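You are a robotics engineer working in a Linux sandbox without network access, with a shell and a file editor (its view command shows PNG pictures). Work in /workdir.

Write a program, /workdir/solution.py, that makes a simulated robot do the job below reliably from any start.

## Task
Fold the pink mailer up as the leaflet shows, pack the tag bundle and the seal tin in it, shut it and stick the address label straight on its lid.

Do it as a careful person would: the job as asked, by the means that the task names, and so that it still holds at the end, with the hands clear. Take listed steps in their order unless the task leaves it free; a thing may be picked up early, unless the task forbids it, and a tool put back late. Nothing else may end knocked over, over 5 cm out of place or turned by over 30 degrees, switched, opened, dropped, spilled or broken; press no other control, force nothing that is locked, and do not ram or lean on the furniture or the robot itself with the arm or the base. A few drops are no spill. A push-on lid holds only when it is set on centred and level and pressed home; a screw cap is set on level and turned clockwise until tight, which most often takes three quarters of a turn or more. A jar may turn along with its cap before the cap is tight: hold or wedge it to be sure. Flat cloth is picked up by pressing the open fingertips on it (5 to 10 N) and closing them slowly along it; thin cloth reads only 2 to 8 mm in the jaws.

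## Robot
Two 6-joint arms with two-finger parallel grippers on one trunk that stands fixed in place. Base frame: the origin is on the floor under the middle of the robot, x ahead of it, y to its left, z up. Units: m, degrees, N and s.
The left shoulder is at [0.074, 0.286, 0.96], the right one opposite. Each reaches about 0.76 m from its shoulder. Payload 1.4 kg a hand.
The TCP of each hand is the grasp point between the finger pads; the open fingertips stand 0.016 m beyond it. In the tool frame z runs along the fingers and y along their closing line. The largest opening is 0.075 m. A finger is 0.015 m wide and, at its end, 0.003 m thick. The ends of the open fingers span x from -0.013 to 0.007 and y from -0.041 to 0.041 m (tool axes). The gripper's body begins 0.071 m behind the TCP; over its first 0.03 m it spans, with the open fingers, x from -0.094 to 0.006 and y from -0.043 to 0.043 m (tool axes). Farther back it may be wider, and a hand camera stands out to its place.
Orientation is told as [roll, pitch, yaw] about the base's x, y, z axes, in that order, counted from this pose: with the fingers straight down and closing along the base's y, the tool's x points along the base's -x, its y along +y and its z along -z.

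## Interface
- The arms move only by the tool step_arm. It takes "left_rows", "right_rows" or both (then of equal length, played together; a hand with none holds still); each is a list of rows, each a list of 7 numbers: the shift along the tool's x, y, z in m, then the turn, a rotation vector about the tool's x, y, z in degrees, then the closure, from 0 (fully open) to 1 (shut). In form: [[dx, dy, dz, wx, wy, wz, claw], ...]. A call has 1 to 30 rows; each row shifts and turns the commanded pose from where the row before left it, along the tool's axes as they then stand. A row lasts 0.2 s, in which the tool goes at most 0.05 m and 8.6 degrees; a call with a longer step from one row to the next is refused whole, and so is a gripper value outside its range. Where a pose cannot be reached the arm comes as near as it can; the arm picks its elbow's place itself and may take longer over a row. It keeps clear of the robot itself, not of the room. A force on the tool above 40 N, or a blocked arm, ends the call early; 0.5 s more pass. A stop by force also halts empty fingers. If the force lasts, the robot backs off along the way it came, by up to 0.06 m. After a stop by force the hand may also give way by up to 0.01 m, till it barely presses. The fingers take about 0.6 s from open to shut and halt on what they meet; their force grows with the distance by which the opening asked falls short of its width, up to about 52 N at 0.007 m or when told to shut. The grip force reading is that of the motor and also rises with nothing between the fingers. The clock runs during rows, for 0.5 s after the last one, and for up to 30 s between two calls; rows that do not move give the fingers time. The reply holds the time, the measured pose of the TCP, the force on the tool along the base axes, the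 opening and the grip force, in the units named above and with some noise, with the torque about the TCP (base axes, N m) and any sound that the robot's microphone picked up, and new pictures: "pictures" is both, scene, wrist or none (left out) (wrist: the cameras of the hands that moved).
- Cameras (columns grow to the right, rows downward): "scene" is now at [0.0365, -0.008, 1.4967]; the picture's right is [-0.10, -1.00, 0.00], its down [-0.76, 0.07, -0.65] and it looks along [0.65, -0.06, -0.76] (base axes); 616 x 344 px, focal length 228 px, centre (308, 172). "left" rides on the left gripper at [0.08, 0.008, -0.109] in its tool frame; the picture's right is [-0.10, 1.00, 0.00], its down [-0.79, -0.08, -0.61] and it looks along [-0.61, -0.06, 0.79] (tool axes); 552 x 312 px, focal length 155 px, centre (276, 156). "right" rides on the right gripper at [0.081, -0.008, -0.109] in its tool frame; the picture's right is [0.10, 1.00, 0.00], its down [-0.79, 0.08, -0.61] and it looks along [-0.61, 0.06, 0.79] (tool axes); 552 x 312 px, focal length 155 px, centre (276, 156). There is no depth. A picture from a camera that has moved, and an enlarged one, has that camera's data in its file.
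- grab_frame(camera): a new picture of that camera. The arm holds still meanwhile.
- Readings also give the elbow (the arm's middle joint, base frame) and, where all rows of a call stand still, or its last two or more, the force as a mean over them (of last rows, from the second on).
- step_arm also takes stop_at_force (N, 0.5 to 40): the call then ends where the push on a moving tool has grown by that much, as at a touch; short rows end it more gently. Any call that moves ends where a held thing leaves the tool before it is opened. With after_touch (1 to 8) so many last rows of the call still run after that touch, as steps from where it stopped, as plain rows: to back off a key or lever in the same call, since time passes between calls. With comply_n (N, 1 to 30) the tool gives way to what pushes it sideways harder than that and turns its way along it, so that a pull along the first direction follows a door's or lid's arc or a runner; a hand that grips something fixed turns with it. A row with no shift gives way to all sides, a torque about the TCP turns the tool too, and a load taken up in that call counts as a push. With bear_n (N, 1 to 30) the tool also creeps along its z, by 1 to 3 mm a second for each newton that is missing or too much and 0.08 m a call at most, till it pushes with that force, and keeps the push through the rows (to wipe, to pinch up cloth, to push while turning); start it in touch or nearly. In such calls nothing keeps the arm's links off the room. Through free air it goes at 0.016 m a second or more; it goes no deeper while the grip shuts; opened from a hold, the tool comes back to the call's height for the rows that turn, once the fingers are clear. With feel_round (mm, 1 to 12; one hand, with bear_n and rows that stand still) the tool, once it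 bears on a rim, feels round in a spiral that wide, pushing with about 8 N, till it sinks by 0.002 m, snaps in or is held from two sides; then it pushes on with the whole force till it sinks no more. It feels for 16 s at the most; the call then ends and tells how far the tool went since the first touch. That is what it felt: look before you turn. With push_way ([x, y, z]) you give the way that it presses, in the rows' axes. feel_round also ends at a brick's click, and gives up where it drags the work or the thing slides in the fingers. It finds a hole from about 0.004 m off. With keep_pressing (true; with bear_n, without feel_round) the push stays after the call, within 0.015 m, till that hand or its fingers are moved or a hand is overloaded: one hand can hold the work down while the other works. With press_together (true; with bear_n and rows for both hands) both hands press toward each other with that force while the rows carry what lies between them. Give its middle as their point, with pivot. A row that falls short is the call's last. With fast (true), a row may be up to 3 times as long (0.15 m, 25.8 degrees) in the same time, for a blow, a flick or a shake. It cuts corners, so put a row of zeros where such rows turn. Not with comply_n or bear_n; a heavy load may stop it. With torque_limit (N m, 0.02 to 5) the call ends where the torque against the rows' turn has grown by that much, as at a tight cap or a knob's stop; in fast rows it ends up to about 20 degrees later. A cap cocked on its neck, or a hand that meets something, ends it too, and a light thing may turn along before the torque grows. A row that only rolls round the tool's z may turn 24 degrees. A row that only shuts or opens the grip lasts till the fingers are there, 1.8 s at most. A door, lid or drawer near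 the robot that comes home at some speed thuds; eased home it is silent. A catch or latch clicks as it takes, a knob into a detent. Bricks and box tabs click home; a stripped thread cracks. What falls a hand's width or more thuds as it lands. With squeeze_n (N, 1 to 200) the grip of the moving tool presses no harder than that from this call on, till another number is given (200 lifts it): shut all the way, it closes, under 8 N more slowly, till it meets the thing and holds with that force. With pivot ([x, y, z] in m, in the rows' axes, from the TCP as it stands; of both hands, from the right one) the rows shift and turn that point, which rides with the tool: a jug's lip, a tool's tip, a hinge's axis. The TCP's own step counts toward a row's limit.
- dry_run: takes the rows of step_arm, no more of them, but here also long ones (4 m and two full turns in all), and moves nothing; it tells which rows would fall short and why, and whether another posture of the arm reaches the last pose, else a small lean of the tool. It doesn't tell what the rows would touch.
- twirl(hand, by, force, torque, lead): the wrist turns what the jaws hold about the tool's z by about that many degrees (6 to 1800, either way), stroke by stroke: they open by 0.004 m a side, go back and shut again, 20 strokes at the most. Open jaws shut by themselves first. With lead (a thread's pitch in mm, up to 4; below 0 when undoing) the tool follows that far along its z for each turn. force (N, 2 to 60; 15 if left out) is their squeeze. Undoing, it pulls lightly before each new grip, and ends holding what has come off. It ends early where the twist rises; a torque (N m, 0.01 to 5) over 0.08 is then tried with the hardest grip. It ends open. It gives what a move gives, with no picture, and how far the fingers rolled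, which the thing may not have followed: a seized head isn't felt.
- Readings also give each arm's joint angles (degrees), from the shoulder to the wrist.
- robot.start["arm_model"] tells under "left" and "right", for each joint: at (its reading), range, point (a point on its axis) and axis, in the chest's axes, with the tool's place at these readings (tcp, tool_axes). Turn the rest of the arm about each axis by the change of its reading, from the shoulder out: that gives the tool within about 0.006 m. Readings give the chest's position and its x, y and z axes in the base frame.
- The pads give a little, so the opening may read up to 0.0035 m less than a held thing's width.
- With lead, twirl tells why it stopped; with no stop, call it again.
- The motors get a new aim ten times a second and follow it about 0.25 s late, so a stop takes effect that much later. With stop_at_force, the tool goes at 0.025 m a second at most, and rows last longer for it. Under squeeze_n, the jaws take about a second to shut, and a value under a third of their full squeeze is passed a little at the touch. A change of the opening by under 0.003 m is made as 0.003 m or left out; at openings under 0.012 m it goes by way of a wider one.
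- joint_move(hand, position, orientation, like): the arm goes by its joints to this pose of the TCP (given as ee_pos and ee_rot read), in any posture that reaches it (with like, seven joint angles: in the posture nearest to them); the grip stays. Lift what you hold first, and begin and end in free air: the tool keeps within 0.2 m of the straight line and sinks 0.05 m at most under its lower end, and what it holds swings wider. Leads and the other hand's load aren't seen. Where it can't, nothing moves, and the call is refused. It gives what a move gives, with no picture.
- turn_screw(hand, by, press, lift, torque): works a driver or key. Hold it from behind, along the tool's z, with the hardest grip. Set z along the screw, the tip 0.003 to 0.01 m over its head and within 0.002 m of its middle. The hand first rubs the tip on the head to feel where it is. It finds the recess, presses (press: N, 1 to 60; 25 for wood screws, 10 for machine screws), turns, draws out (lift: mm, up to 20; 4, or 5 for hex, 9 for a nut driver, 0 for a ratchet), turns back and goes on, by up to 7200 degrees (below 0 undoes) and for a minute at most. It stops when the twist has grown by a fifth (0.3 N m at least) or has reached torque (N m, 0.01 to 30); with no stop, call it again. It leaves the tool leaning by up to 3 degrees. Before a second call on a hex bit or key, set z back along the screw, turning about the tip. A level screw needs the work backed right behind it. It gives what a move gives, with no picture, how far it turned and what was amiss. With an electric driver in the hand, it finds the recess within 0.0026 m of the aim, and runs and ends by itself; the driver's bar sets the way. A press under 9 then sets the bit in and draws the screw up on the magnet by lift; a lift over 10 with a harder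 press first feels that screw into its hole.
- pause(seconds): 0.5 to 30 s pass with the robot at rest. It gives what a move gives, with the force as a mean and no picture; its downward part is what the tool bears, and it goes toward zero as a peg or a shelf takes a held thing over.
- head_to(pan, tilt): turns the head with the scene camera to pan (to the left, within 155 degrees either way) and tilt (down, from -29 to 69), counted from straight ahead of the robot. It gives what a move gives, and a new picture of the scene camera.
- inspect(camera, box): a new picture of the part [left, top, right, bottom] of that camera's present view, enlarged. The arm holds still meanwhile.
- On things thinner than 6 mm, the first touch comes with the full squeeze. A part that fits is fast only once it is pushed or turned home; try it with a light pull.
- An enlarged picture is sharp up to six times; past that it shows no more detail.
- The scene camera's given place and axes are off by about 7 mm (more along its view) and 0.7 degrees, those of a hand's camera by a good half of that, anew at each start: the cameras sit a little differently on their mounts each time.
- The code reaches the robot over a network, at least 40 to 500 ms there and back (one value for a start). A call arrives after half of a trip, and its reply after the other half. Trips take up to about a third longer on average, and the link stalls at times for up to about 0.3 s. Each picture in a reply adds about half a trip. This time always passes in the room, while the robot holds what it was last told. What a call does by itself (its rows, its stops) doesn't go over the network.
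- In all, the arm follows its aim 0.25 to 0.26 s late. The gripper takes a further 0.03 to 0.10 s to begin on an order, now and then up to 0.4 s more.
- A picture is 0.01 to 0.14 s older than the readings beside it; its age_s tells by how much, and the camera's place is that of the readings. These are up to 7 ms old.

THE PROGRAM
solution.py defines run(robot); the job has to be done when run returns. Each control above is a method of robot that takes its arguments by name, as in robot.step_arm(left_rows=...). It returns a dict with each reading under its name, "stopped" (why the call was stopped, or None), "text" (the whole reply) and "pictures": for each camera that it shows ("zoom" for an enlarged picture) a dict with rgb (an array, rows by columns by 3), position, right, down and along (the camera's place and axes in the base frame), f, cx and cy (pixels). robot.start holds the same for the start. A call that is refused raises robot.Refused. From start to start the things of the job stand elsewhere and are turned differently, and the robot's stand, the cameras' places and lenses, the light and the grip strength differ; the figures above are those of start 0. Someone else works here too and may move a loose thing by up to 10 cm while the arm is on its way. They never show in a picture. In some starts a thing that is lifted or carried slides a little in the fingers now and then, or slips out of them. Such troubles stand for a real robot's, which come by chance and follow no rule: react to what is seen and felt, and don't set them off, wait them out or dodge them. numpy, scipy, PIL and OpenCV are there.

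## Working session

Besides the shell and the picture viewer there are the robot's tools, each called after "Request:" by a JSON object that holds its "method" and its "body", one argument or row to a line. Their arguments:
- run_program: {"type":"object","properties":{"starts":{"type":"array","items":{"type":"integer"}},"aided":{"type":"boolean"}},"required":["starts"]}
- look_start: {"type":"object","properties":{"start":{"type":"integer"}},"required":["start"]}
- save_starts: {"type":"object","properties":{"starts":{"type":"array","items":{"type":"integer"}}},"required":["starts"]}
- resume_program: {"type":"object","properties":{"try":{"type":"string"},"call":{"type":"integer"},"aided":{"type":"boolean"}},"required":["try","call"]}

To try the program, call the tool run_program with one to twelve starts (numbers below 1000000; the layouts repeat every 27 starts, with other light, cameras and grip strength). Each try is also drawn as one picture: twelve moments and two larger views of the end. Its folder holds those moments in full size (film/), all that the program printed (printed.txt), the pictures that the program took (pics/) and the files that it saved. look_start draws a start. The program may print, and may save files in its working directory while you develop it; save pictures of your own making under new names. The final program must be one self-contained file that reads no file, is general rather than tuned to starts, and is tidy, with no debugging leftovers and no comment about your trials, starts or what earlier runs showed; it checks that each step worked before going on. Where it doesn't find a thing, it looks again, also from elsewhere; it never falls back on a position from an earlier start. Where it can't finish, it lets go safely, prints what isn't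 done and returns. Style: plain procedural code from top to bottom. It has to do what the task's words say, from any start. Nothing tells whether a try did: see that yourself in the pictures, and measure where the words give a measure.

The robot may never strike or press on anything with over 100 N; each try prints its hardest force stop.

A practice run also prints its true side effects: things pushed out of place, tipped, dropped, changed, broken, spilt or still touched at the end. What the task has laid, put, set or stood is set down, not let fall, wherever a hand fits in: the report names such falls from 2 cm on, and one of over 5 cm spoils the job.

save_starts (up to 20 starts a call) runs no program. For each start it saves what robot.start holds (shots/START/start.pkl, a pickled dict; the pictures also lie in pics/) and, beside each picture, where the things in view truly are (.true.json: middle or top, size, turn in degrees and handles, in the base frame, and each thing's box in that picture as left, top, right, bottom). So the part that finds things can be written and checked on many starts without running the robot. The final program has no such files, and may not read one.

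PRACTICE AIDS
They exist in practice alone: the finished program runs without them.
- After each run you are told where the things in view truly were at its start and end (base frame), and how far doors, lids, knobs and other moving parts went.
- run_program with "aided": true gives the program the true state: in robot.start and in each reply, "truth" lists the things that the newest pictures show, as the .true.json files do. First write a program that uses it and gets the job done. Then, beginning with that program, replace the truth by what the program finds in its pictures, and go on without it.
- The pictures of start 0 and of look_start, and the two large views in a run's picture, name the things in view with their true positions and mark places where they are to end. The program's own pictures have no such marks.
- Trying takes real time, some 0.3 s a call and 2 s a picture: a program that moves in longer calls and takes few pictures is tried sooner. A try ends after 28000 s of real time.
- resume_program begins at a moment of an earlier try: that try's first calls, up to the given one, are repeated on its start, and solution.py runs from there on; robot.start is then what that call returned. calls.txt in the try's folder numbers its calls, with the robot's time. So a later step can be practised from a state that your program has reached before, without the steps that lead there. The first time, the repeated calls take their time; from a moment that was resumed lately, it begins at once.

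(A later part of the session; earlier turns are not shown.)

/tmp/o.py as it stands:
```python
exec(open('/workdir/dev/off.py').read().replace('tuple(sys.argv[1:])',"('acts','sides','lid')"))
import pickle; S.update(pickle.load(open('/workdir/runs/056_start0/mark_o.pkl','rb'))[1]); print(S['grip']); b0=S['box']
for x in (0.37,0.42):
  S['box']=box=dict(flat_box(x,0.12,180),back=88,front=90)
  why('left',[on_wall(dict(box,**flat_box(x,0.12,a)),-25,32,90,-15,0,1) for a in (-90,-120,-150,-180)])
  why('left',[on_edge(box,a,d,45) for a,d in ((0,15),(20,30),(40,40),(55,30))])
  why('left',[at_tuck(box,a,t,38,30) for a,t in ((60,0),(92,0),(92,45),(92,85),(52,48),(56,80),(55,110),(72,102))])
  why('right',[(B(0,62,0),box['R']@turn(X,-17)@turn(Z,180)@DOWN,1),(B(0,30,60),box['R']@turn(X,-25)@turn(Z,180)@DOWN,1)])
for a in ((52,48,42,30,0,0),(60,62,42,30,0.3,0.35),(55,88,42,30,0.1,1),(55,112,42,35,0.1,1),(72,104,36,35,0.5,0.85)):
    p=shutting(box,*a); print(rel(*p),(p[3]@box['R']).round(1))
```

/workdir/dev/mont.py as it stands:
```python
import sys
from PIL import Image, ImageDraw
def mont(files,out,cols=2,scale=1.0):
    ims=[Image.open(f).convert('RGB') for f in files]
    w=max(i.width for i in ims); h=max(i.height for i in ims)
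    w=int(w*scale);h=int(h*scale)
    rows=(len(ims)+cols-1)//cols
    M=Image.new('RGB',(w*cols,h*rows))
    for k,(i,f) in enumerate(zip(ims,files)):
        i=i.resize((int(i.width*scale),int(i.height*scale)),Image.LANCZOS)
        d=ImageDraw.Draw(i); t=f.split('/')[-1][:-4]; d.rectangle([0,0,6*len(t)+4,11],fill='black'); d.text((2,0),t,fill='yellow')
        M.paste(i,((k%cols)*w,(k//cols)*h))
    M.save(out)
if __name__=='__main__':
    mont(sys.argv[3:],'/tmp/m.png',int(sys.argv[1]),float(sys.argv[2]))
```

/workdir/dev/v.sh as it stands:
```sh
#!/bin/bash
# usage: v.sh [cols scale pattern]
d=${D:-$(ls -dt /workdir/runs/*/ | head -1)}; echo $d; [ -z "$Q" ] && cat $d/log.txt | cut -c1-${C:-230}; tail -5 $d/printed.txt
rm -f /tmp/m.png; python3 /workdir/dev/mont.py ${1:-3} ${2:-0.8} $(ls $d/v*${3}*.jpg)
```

Request:
{"method": "run_program", "body": {
  "starts": [0],
  "aided": true
}}

```text
start 0: the program ran to its end; ended at 637 s after 294 calls; force stops 0; side effects: none; picture: runs/065_start0/film.png
truly, at the start (base frame, m): pink mailer middle [0.428, 0.124, 0.751], turned -103.0 degrees; tag bundle middle [0.436, -0.348, 0.768], turned -18.0 degrees; pink mailer inside top [0.432, 0.123, 0.752], turned -103.0 degrees; seal tin middle [0.412, -0.421, 0.767], turned -18.0 degrees; address label middle [0.464, -0.262, 0.834], turned -18.0 degrees; pink mailer right front ear middle [0.322, 0.038, 0.751], turned to -0.0 degrees (shut 90.0, open 0.0); pink mailer front wall middle [0.345, 0.143, 0.751], turned to 0.0 degrees (shut 90.0, open 0.0); pink mailer right outer wall middle [0.401, 0.012, 0.751], turned to -0.0 degrees (shut 90.0, open 0.0); pink mailer right wall top middle [0.394, -0.019, 0.751], turned to 0.0 degrees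 (shut 90.0, open 0.0); pink mailer right inner wall middle [0.387, -0.049, 0.751], turned to 0.0 degrees (shut 90.0, open 0.0); pink mailer right back ear middle [0.484, -0.001, 0.751], turned to 0.0 degrees (shut 90.0, open 0.0); pink mailer left front ear middle [0.371, 0.248, 0.751], turned to -0.0 degrees (shut 90.0, open 0.0); pink mailer back wall middle [0.511, 0.104, 0.751], turned to -0.0 degrees (shut 90.0, open 0.0); pink mailer left outer wall middle [0.454, 0.236, 0.751], turned to -0.0 degrees (shut 90.0, open 0.0); pink mailer left wall top middle [0.461, 0.266, 0.751], turned to 0.0 degrees (shut 90.0, open 0.0); label feeder middle [0.476, -0.223, 0.796], turned -18.0 degrees
truly, at the end (base frame, m): pink mailer middle [0.243, 0.129, 0.751], turned -89.0 degrees; tag bundle middle [0.436, -0.348, 0.768], turned -18.0 degrees; pink mailer inside top [0.247, 0.129, 0.752], turned -89.0 degrees; seal tin middle [0.412, -0.421, 0.767], turned -18.0 degrees; address label middle [0.464, -0.262, 0.834], turned -18.0 degrees; pink mailer left inner wall middle [0.239, 0.306, 0.751], turned to 0.0 degrees (shut 90.0, open 0.0); pink mailer left wall top middle [0.24, 0.275, 0.751], turned to 0.0 degrees (shut 90.0, open 0.0); pink mailer left lid wing middle [0.392, 0.231, 0.815], turned to 15.5 degrees (shut 90.0, open 0.0); pink mailer left back ear middle [0.321, 0.239, 0.764], turned to 0.3 degrees (shut 90.0, open 0.0); pink mailer left outer wall middle [0.241, 0.244, 0.751], turned to 0.1 degrees (shut 90.0, open 0.0); swap goods board middle [0.45, -0.305, 0.754], turned -18.0 degrees; pink mailer left front ear middle [0.158, 0.235, 0.75], turned to -0.2 degrees (shut 90.0, open 0.0); label feeder middle [0.476, -0.223, 0.796], turned -18.0 degrees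; pink mailer lid middle [0.396, 0.133, 0.81], turned to 3.1 degrees (shut 90.0, open 0.0); pink mailer tuck flap middle [0.463, 0.134, 0.853], turned to 0.1 degrees (shut 90.0, open 0.0); pink mailer back wall middle [0.325, 0.131, 0.765], turned to 29.8 degrees (shut 90.0, open 0.0)
truly, parts that move: pink mailer right front ear turns from 90 (shut) to 0 (open) degrees: -0 at the start, -0 to 1.1 on the way, 1 at the end; pink mailer front wall turns from 90 (shut) to 0 (open) degrees: 0 at the start, -4.2 to 0 on the way, -1.6 at the end; pink mailer right outer wall turns from 90 (shut) to 0 (open) degrees: -0 at the start, -0 to 5.8 on the way, -0 at the end; pink mailer right wall top turns from 90 (shut) to 0 (open) degrees: 0 at the start, 0 to 0.3 on the way, 0.3 at the end; pink mailer right inner wall turns from 90 (shut) to 0 (open) degrees: 0 at the start, 0 to 0 on the way, 0 at the end; pink mailer right back ear turns from 90 (shut) to 0 (open) degrees: 0 at the start, -0.6 to 5.2 on the way, 0.9 at the end; pink mailer left front ear turns from 90 (shut) to 0 (open) degrees: -0 at the start, -0.2 to -0 on the way, -0.2 at the end; pink mailer back wall turns from 90 (shut) to 0 (open) degrees: -0 at the start, -0.7 to 64.3 on the way, 29.8 at the end
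While trying to raise the back wall, could not slide the blank to the desk's edge.
```

```bash
cd /workdir; C=200 dev/v.sh 4 0.6
```

```text
/workdir/runs/065_start0/
[0] #### ready  t=0 real=0
[6] survey label [ 0.471 -0.265] -18 1.58 ([0.464, -0.262], -18.0) edge -0.01 0.243
[7] head [ 2.086  0.773 -3.801 -0.195  0.248 -0.238] {'agreeing': 242, 'share': 0.9565217391304348, 'doubt': array([0.001, 0.   , 0.001, 0.242, 0.208, 0.115])}
[71]   look (439 120 -104 t0) 0.97 T(428 124 751 -103 t0) 
[71] flaws 10 [-1.088  1.133  2.581] [-3.13   0.312 -3.693]
[72] head [-5.633 11.242 -3.968 -0.15   0.169  1.297] {'agreeing': 242, 'share': 0.9565217391304348, 'doubt': array([0.001, 0.   , 0.001, 0.241, 0.207, 0.117])}
[74] survey label [ 0.472 -0.253] -17 1.58 ([0.464, -0.262], -18.0) edge 0.013 0.239
[76]   look (431 129 -103 t0) 0.97 T(428 124 751 -103 t0) 
[76] #### back  t=119 real=117
[76] == raise the back wall
[76] == slide the blank to the desk's edge
[76] push the blank cost 2.4
[76] nudge left now 18.3 (-24+277j) to (338+137j) -96.0
[81]     nudge left lag [ 0 -3 -1] push 3.6
[84]   look (343 158 -101 t0) 0.88 T(340 154 751 -102 t0) 
[84] == slide the blank to the desk's edge
[84] push the blank cost 0.6
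[84] nudge left now 6.3 (-123+104j) to (301+138j) -87.0
[88]     nudge left lag [  4 -23  -1] push 3.6
[91]   look (317 137 -90 t0) 0.89 T(313 134 751 -90 t0)  RFE ?/4 RBE ?/3 LFE 0/4
[91] == slide the blank to the desk's edge
[91] push the blank cost 0.3
[91] nudge left now 1.8 (-92+215j) to (305+132j) -88.0
[94]     nudge left lag [  4 -16  -2] push 3.6
[97]   look (317 138 -90 t0) 0.89 T(313 134 751 -90 t0)  RFE ?/5 LFE 0
[97] == slide the blank to the desk's edge
[97] push the blank cost 0.3
[97] nudge left now 1.8 (-92+215j) to (305+132j) -88.0
[101]     nudge left lag [  4 -17  -2] push 3.6
[104]   look (317 138 -90 t0) 0.89 T(313 134 751 -90 t0)  RFE ?/6 RBE ?/3 LFE 0/5
[104] == slide the blank to the desk's edge
[104] push the blank cost 0.3
[104] nudge left now 1.8 (-108+209j) to (306+129j) -90.0
[108]     nudge left lag [  7 -13  -2] push 3.6
[111]   look (317 137 -90 t0) 0.86 T(313 134 751 -90 t0)  RFE ?/4 RBE ?/4 LFE 0/5
[111] == slide the blank to the desk's edge
[111] push the blank cost 0.3
[111] nudge left now 1.8 (-108+209j) to (306+129j) -90.0
[115]     nudge left lag [  8 -13  -2] push 3.6
[118]   look (317 137 -89 t0) 0.87 T(313 134 751 -90 t0)  RFE ?/6 RBE ?/4 LFE 0/6
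[118] == slide the blank to the desk's edge
[118] push the blank cost 0.3
[118] nudge left now 1.8 (-108+209j) to (306+129j) -90.0
[122]     nudge left lag [  8 -14  -2] push 3.6
[125]   look (317 138 -90 t0) 0.89 T(313 134 751 -90 t0)  RFE ?/5 RBE ?/5 LFE 0
[125] == slide the blank to the desk's edge
[125] push the blank cost 0.3
[125] nudge left now 1.8 (-92+215j) to (305+132j) -88.0
[129]     nudge left lag [  4 -17  -2] push 3.6
[132]   look (317 138 -90 t0) 0.89 T(313 134 751 -90 t0)  RFE ?/6 RBE ?/4 LFE 0
[132] == slide the blank to the desk's edge
[132] push the blank cost 0.3
[132] nudge left now 1.8 (-108+209j) to (306+129j) -90.0
[136]     nudge left lag [  7 -13  -2] push 3.6
[139]   look (317 137 -90 t0) 0.88 T(313 134 751 -90 t0)  RFE ?/4 RBE ?/4 LFE 0/5
[139] == slide the blank to the desk's edge
[139] push the blank cost 0.3
[139] nudge left now 1.8 (-108+209j) to (306+129j) -90.0
[143]     nudge left lag [  8 -14  -2] push 3.6
[146]   look (317 137 -90 t0) 0.88 T(313 134 751 -90 t0)  lid ?/3 RFE ?/5 RBE ?/5 LFE 0/4
[146] == slide the blank to the desk's edge
[146] push the blank cost 0.3
[146] nudge left now 1.8 (-108+209j) to (306+129j) -90.0
[150]     nudge left lag [  9 -14  -2] push 3.6
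[153]   look (317 137 -90 t0) 0.88 T(313 134 751 -90 t0)  lid ?/4 RFE ?/7 RBE ?/5 LFE 0/5 LBE 1
[153] == slide the blank to the desk's edge
[153] push the blank cost 0.3
[153] nudge left now 1.8 (-108+209j) to (306+129j) -90.0
[157]     nudge left lag [  8 -15  -2] push 3.6
[160]   look (317 137 -89 t0) 0.87 T(313 134 751 -90 t0)  back -0 lid ?/4 RFE ?/6 RBE ?/6 LFE 0/6 LBE 1
[160] == slide the blank to the desk's edge
[160] push the blank cost 0.3
[160] nudge left now 1.8 (-108+209j) to (306+129j) -90.0
[164]     nudge left lag [  8 -14  -2] push 3.6
[167]   look (317 137 -89 t0) 0.88 T(313 134 751 -90 t0)  back ?/-3 lid ?/5 RFE ?/5 RBE ?/5 LFE 0/6 LBE 1/4
[167] == slide the blank to the desk's edge
[167] push the blank cost 0.3
[167] nudge left now 1.8 (-108+209j) to (306+129j) -90.0
[171]     nudge left lag [  8 -13  -2] push 3.6
[174]   look (316 136 -89 t0) 0.88 T(312 133 751 -90 t0)  back -0/-4 lid ?/5 RFE ?/5 RBE ?/6 LFE 0/5 LBE 1
[174] SNAG could not slide the blank to the desk's edge
[175]   look (316 137 -89 t0) 0.89 T(312 133 751 -90 t0)  lid ?/4 RFE ?/3 RBE ?/6 LFE 0/5 LBE 1
[175] == raise the back wall
[175] == slide the blank to the desk's edge
[175] push the blank cost 0.2
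[175] nudge left now 1.6 (-108+209j) to (305+128j) -89.0
[178]     nudge left lag [  8 -12  -2] push 3.6
[181]   look (316 137 -89 t0) 0.92 T(312 133 751 -90 t0)  back -0 lid ?/5 RFE ?/5 RBE ?/6 LFE 0/5 LBE 1
[181] == slide the blank to the desk's edge
[181] push the blank cost 0.2
[181] nudge left now 1.6 (-108+209j) to (305+128j) -89.0
[184]     nudge left lag [  8 -13  -2] push 3.6
[187]   look (316 137 -89 t0) 0.90 T(312 133 751 -90 t0)  back -0 lid ?/5 RFE ?/5 RBE ?/6 LFE 0/5 LBE 1
[187] == slide the blank to the desk's edge
[187] push the blank cost 0.2
[187] nudge left now 1.6 (-108+209j) to (305+128j) -89.0
[190]     nudge left lag [  9 -12  -2] push 3.6
[193]   look (316 137 -89 t0) 0.91 T(312 133 751 -90 t0)  back -0 lid ?/5 RFE ?/4 RBE ?/6 LFE 0/4 LBE 1
[193] == slide the blank to the desk's edge
[193] push the blank cost 0.2
[193] nudge left now 1.6 (-108+209j) to (305+128j) -89.0
[197]     nudge left lag [  6 -12  -2] push 3.6
[200]   look (314 136 -89 t0) 0.92 T(310 132 751 -90 t0)  back ?/-3 lid ?/5 RFE ?/5 RBE ?/5 LFE 0/4 LBE 1
[200] == slide the blank to the desk's edge
[200] push the blank cost 0.3
[200] nudge left now 1.3 (-92+215j) to (303+128j) -90.0
[204]     nudge left lag [  8 -12  -2] push 3.6
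[207]   look (314 136 -89 t0) 0.89 T(310 132 751 -90 t0)  back -0 lid ?/5 RFE ?/6 RBE ?/6 LFE 0/5 LBE 1
[207] == slide the blank to the desk's edge
[207] push the blank cost 0.3
[207] nudge left now 1.3 (-92+215j) to (303+128j) -90.0
[211]     nudge left lag [  8 -11  -2] push 3.6
[214]   look (314 135 -89 t0) 0.89 T(310 132 751 -90 t0)  back -0 lid ?/5 RFE ?/5 RBE ?/6 LFE 0/6 LBE 1/4
[214] bend the back wall up cost 9.9
[214] tilt the blank cost 0.0
[219] seesaw 0.009 17
[219]     seesaw right lag [-1  1  2] push 1.5
[219]     seesaw T(303 132 773 -89 t19)  front -4
[223]     peek T(303 132 773 -89 t20)  front -4
[229]     hold right lag [ 5  0 -2] push 15.0
[231]     bend left lag [0 6 0] push 1.5
[232]     peek T(285 115 751 -94 t0) 
[237]   look (289 118 -93 t0) 0.74 T(285 115 751 -94 t0)  lid ?/4 RFE ?/7 RBE ?/6 LFE -0/5 LBE 0 LG 13
[237] == raise the back wall
[237] == slide the blank to the desk's edge
[237] push the blank cost 0.7
[237] nudge left now 2.5 (115+143j) to (296+124j) -88.0
[241]     nudge left lag [-8  7 -2] push 3.6
[244]   look (295 120 -89 t0) 0.80 T(290 117 751 -90 t0)  lid ?/3 RFE ?/5 RBE ?/5 LG 13
[244] == slide the blank to the desk's edge
[244] push the blank cost 0.5
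[244] nudge left now 1.6 (205-6j) to (301+145j) -89.0
[248]     nudge left lag [-22   3  -3] push 3.6
[251]   look (295 129 -90 t0) 0.78 T(290 126 751 -91 t0)  tuck ?/-3 RFE ?/12 RG ?/-4 LBE 0 LG 13
[251] == slide the blank to the desk's edge
[251] push the blank cost 0.6
[251] nudge left now 1.4 (205+30j) to (298+139j) -89.0
[255]     nudge left lag [-19   6  -4] push 3.6
[258]   look (295 138 -91 t0) 0.76 T(290 135 751 -92 t0)  tuck ?/-3 RFE ?/11 RBE ?/3 RG ?/-4 LFE -0/3 LBE 0 LG 13
[258] == slide the blank to the desk's edge
[258] push the blank cost 0.6
[258] nudge left now 1.5 (115+143j) to (299+139j) -88.0
[262]     nudge left lag [-6  6 -2] push 3.6
[265]   look (297 138 -89 t0) 0.78 T(293 135 751 -90 t0)  tuck ?/-4 RFE ?/4 RG ?/-5 LG 13
[265] bend the back wall up cost 5.7
[265] tilt the blank cost 0.0
[271] seesaw 0.009 12
[271]     seesaw right lag [0 0 2] push 1.5
[271]     seesaw T(290 134 763 -91 t14)  front -3
[273] seesaw 0.013999999999999999 16
[273]     seesaw right lag [-1  0  3] push 1.5
[273]     seesaw T(286 135 767 -90 t21)  front -3
[275] seesaw 0.016999999999999998 18
[275]     seesaw right lag [-1  0  3] push 1.5
[275]     seesaw T(284 135 768 -90 t23)  front -3
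[279]     peek T(283 136 768 -89 t24)  front -3 LG 13
[286]     hold right lag [2 2 0] push 15.0
[288]     bend left lag [1 4 4] push 1.5
[289]     peek T(243 129 756 -89 t3)  back 64 lid 9 RW 3 LG 25
[294]   look (248 131 -88 t0) 0.80 T(243 129 751 -89 t0)  back 30/36 lid 3 tuck 0/-4 RFE ?/7 RBE ?/-6 RW ?/3 RG ?/-13 LFE -0/-13 LG 16/1
[294] #### front  t=637 real=628
[294] HALT
While trying to raise the back wall, could not slide the blank to the desk's edge.
```

```bash
cd /workdir; ls runs/065_start0/v*.jpg | wc -l; python3 dev/mont.py 3 0.8 runs/065_start0/v*room.jpg runs/065_start0/v2{19,23,32,37,75,79,89,94}_*.jpg
```

```text
38
```

View /tmp/m.png

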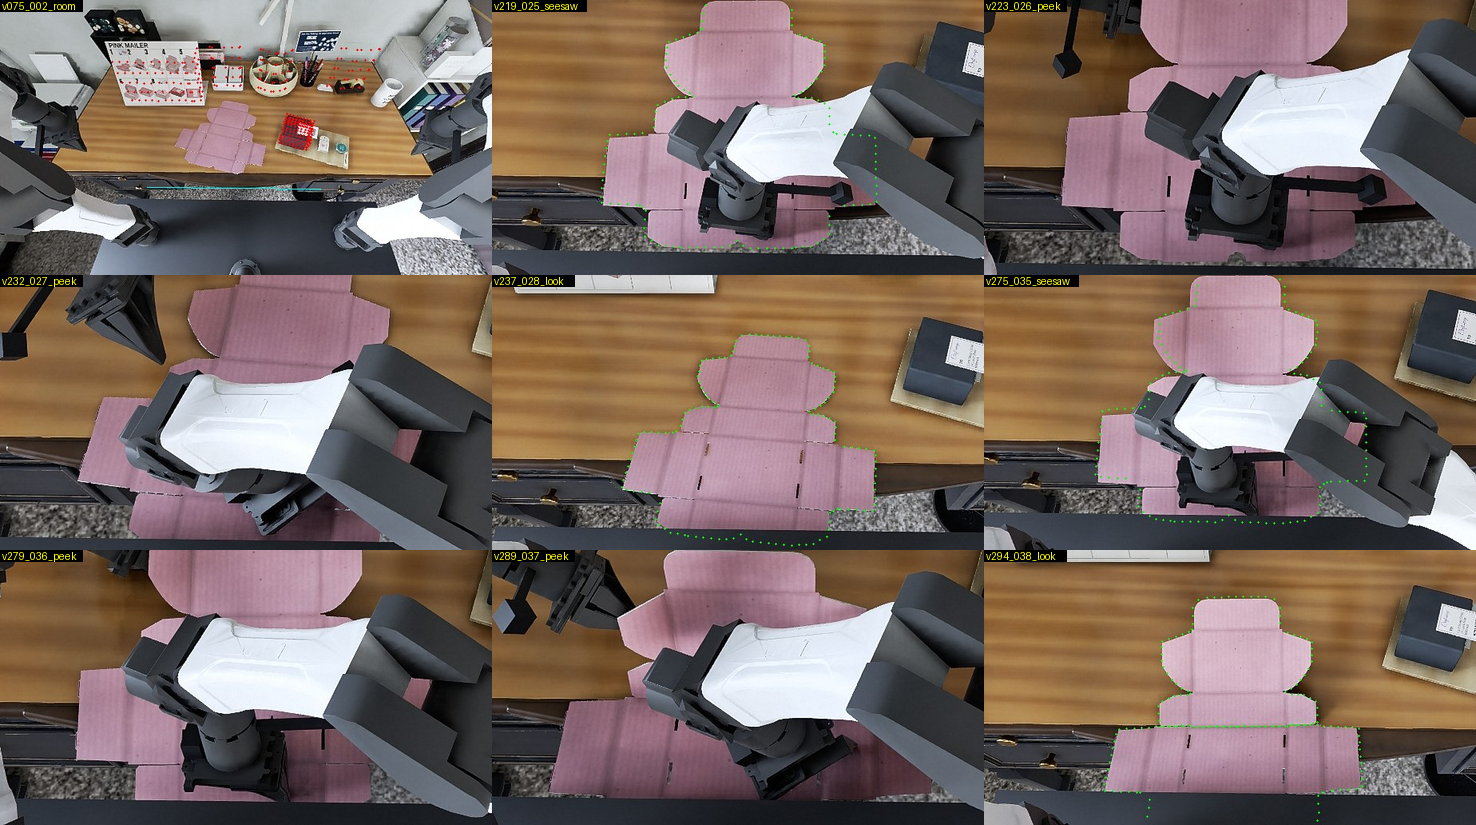

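```bash
cd /workdir; ls; ls src dev; wc -l src/*; cat dev/b.py; cat dev/hooks.py; cat dev/v.sh; cat dev/o.py
```

```text
dev
pics
runs
shots
solution.py
src
start0
dev:
acts.py
acts_old.py
acts_old2.py
b.py
build.py
cal1.py
cal2.py
cal3.py
core.py
devtools.py
e1.py
e10.py
e11.py
e12.py
e13.py
e14.py
e15.py
e16.py
e17.py
e18.py
e19.py
e2.py
e20.py
e21.py
e22.py
e23.py
e24.py
e25.py
e26.py
e27.py
e28.py
e29.py
e3.py
e30.py
e31.py
e32.py
e33.py
e34.py
e35.py
e36.py
e37.py
e38.py
e39.py
e4.py
e40.py
e41.py
e42.py
e43.py
e44.py
e45.py
e46.py
e47.py
e48.py
e5.py
e6.py
e7.py
e8.py
e9.py
ears.py
hooks.py
lab0.py
lib0.py
lid.py
mont.py
o.py
off.py
plan.py
plan_old.py
sides.py
topdown.py
v.sh
vis.py
vis0.py
x0.py

src:
a_base.py
b_arm.py
c_box.py
d_see.py
e_plan.py
f_cal.py
g_room.py
h_acts.py
i_fold.py
   37 src/a_base.py
  133 src/b_arm.py
   81 src/c_box.py
  109 src/d_see.py
   80 src/e_plan.py
   55 src/f_cal.py
   98 src/g_room.py
  154 src/h_acts.py
  208 src/i_fold.py
  955 total
import sys,base64,pickle,glob,zlib,numpy as np
src=''.join(open(p).read() for p in sorted(glob.glob('/workdir/src/*.py')))+open('/workdir/dev/hooks.py').read()
for a in sys.argv[1:]:
    if a.endswith('.pkl'):
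        n,tag,st=pickle.load(open(a,'rb')); print('resume at call',n); st['head']={k:st['head'][k] for k in ('p','R','f','centre')}
        for h in ('left','right'): st[h]['lens'][0]['rgb']=st[h]['lens'][0]['rgb']*0
        src+='BLOB=%r\n'%base64.b64encode(zlib.compress(pickle.dumps((n,tag,st))))
    elif a.endswith('.py'): src+=open(a).read()
    else: k,v=a.split('='); src+='DEV[%r]=%r\n'%(k,int(v) if v.isdigit() else v)
open('/workdir/solution.py','w').write(src); compile(src,'solution.py','exec')
import pickle,base64,time,os,traceback,sys
from PIL import Image
np.set_printoptions(precision=3,suppress=True,linewidth=190)
DEV=dict(n=0,pic=0,skip=None,stop=None,truth=[],t=time.time())
def log(*a):
    with open('log.txt','a') as f: print('[%d]'%DEV['n'],*a,file=f)
def log_if(c,*a):
    if c: log(*a)
class Counted:
    def __init__(s,robot): s._r=robot; s.start=robot.start; s.Refused=robot.Refused
    def __getattr__(s,name):
        def call(**kw):
            r=getattr(s._r,name)(**kw); DEV['n']+=1
            if isinstance(r,dict):
                if 'truth' in r and r.get('pictures'): DEV['truth']=r['truth']
                for l in r['text'].split('\n'):
                    if 'heard' in l: log('  SOUND',l)
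                if r.get('stopped'): log('  stopped:',r['stopped'][:90])
            return r
        return call
SHORT={n:''.join(w[0] for w in n.split()).upper() if ' ' in n else n for n in CREASES}; SHORT.update({'left wing':'LG','right wing':'RG'})
TN={'front':'front wall','back':'back wall','lid':'lid','tuck':'tuck flap'}
for w in HANDS: TN.update({w+' front ear':w+' front ear',w+' back ear':w+' back ear',w+' wall':w+' outer wall',w+' rim':w+' wall top',w+' lining':w+' inner wall',w+' wing':w+' lid wing'})
def true_parts(): return {t['name'].replace('pink mailer ',''):t for t in DEV['truth']}
def true_text(box=None):
    T=true_parts(); s=''
    if 'pink mailer' in T: m=T['pink mailer']; s+='T(%d %d %d %d t%d) '%(*[round(1000*v) for v in m['centre']],m['yaw'],m['tilt'])
    for n in CREASES:
        t=T[TN[n]]['now'] if TN[n] in T else None; e=box[n] if box else None
        if (n in S['locked'] and box) or max(abs(t or 0),abs(e or 0))<3: continue
        s+=' %s %s'%(SHORT[n],'?' if t is None else '%.0f'%t)+('' if e is None or (t is not None and abs(e-t)<3.5) else '/%.0f'%e)
    return s
def save(im,tag):
    DEV['pic']+=1; Image.fromarray(np.ascontiguousarray(im)).save('v%03d_%03d_%s.jpg'%(DEV['n'],DEV['pic'],tag),quality=88)
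def light(cam): return {k:cam[k] for k in ('p','R','f','centre','rgb')}
def log_picture(cam,tag,box=None):
    im=np.array(cam['rgb'])
    if box:
        for u in visible_borders(box,cam)[1][::2]: cv2.circle(im,tuple(np.round(u).astype(int)),1,(0,255,0),-1)
    save(im,tag)
    if tag!='look': log('   ',tag,true_text())
def log_look(cam,guesses,ranges,tilt,quality):
    b=S['box']; log('  look (%d %d %d t%d) %.2f'%(*(b['p'][:2]*1000).round(),round(heading(b['R'])),round(tilt_of(b)),quality['share']),true_text(b)); log_picture(cam,'look',b)
    pickle.dump(dict(cam=light(cam),guesses=guesses,ranges=ranges,tilt=tilt,locked=set(S['locked']),truth=DEV['truth'],box=b),open('look%03d.pkl'%DEV['n'],'wb'))
def log_peek(tag='peek'):
    if DEV.get('peek',1): log_picture(snapshot(S['box']['p']+0.05*Z,0.15),tag)
def log_lag(hand,tag): log('    %s %s lag'%(tag,hand),(lag(hand)@S['box']['R']*1000).round().astype(int),'push %.1f'%np.linalg.norm(S[hand]['push']))
def log_survey(cam):
    T=true_parts(); L=S['label']; t=T.get('address label'); log('survey label',L['p'][:2],round(heading(L['R'])),'%.2f'%L['score'],t and (t['centre'][:2],t['yaw']),'edge',S['edge'][0][1].round(3),S['edge'][1].round(3))
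    if S['left']['flaws'] is not USUAL_FLAWS:
        im=np.array(cam['rgb']); z=snapshot(placed(L,np.array([0,-0.08,-0.04])),0.16); pickle.dump(dict(cam=light(cam),zoom=light(z),truth=DEV['truth'],box=S['box'],label=L),open('survey.pkl','wb'))
        for u in project(cam,S['room'][:,:3]): cv2.circle(im,tuple(np.round(u).astype(int)),1,(255,0,0),-1)
        cv2.line(im,*[tuple(project(cam,S['edge'][0]*S['edge'][1]+np.cross(Z,S['edge'][0])*y+Z*DESK).astype(int)) for y in (-0.3,0.4)],(0,255,255)); save(im,'room')
def log_flaws(views,before,flaws,count):
    log('flaws',count,flaws['left'][10:13]*1000,flaws['right'][10:13]*1000); pickle.dump(dict(views=[dict(v,cam=light(v['cam'])) for v in views],box=before),open('views.pkl','wb'))
def step(tag,action,*a,**k):
    if DEV['skip']:
        if DEV['skip']!=tag: return
        DEV['skip']=None
    st={k:v for k,v in S.items() if k not in('robot','reply')}; st['reply']={k:v for k,v in S['reply'].items() if k not in ('pictures','truth')}
    pickle.dump((DEV['n'],tag,st),open('mark_%s.pkl'%tag,'wb')); log('#### %s  t=%.0f real=%.0f'%(tag,S['reply'].get('t',0),time.time()-DEV['t']))
    if DEV['stop']==tag: raise KeyboardInterrupt
    action(*a,**k)
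def run(robot):
    robot=Counted(robot)
    if 'BLOB' in globals():
        import zlib
        DEV['n'],DEV['skip'],st=pickle.loads(zlib.decompress(base64.b64decode(BLOB))); S.update(st,robot=robot); S['head']['rgb']=np.zeros((344,616,3),'u1')
    else: begin(robot)
    try: globals().get('experiment',globals().get('do_job',fold_up))(); log('FINISHED real=%.0f'%(time.time()-DEV['t']))
    except KeyboardInterrupt: log('HALT')
    except Exception: log('FAILED',traceback.format_exc()[-700:])
#!/bin/bash
# usage: v.sh [cols scale pattern]
d=${D:-$(ls -dt /workdir/runs/*/ | head -1)}; echo $d; [ -z "$Q" ] && cat $d/log.txt | cut -c1-${C:-230}; tail -5 $d/printed.txt
rm -f /tmp/m.png; python3 /workdir/dev/mont.py ${1:-3} ${2:-0.8} $(ls $d/v*${3}*.jpg)
import sys,time,pickle,glob,json,os
from PIL import Image
for p in sorted(glob.glob('/workdir/src/*.py')): exec(compile(open(p).read(),p,'exec'))
np.set_printoptions(precision=3,suppress=True,linewidth=190)
log=print
def mark(*a): pass
def draw(box,cam,k=1):
    im=cv2.resize(np.ascontiguousarray(cam['rgb']),None,fx=k,fy=k,interpolation=cv2.INTER_CUBIC)
    for u in visible_borders(box,cam)[1]: cv2.circle(im,tuple(np.round((u+0.5)*k-0.5).astype(int)),1,(0,255,0),-1)
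    return im
def sheet(ims,cols,path='/tmp/m.png',scale=1):
    ims=list(ims); ims+=[ims[0]*0]*(-len(ims)%cols); im=np.vstack([np.hstack(ims[k:k+cols]) for k in range(0,len(ims),cols)]); Image.fromarray(cv2.resize(im,None,fx=scale,fy=scale,interpolation=cv2.INTER_AREA)).save(path)
def why(hand,way,things=None):
    print('  reach',[int(reachable(hand,*p[:2])) for p in way]); print('  head',[int(1000*headroom(hand,*p[:3])) for p in way])
    if things is not None: print('  gap',[int(1000*gap(hand,*p[:3],things[k] if isinstance(things,list) else things)) for k,p in enumerate(way)])
    k=np.argmin([reachable(hand,*p[:2]) for p in way]); print('  worst q',k,joints(hand,way[k][0]-way[k][1]@TIP,way[k][1]))
def log_if(*a): pass
def restore(f):
    n,tag,st=pickle.load(open(f,'rb')); S.update(st)
```

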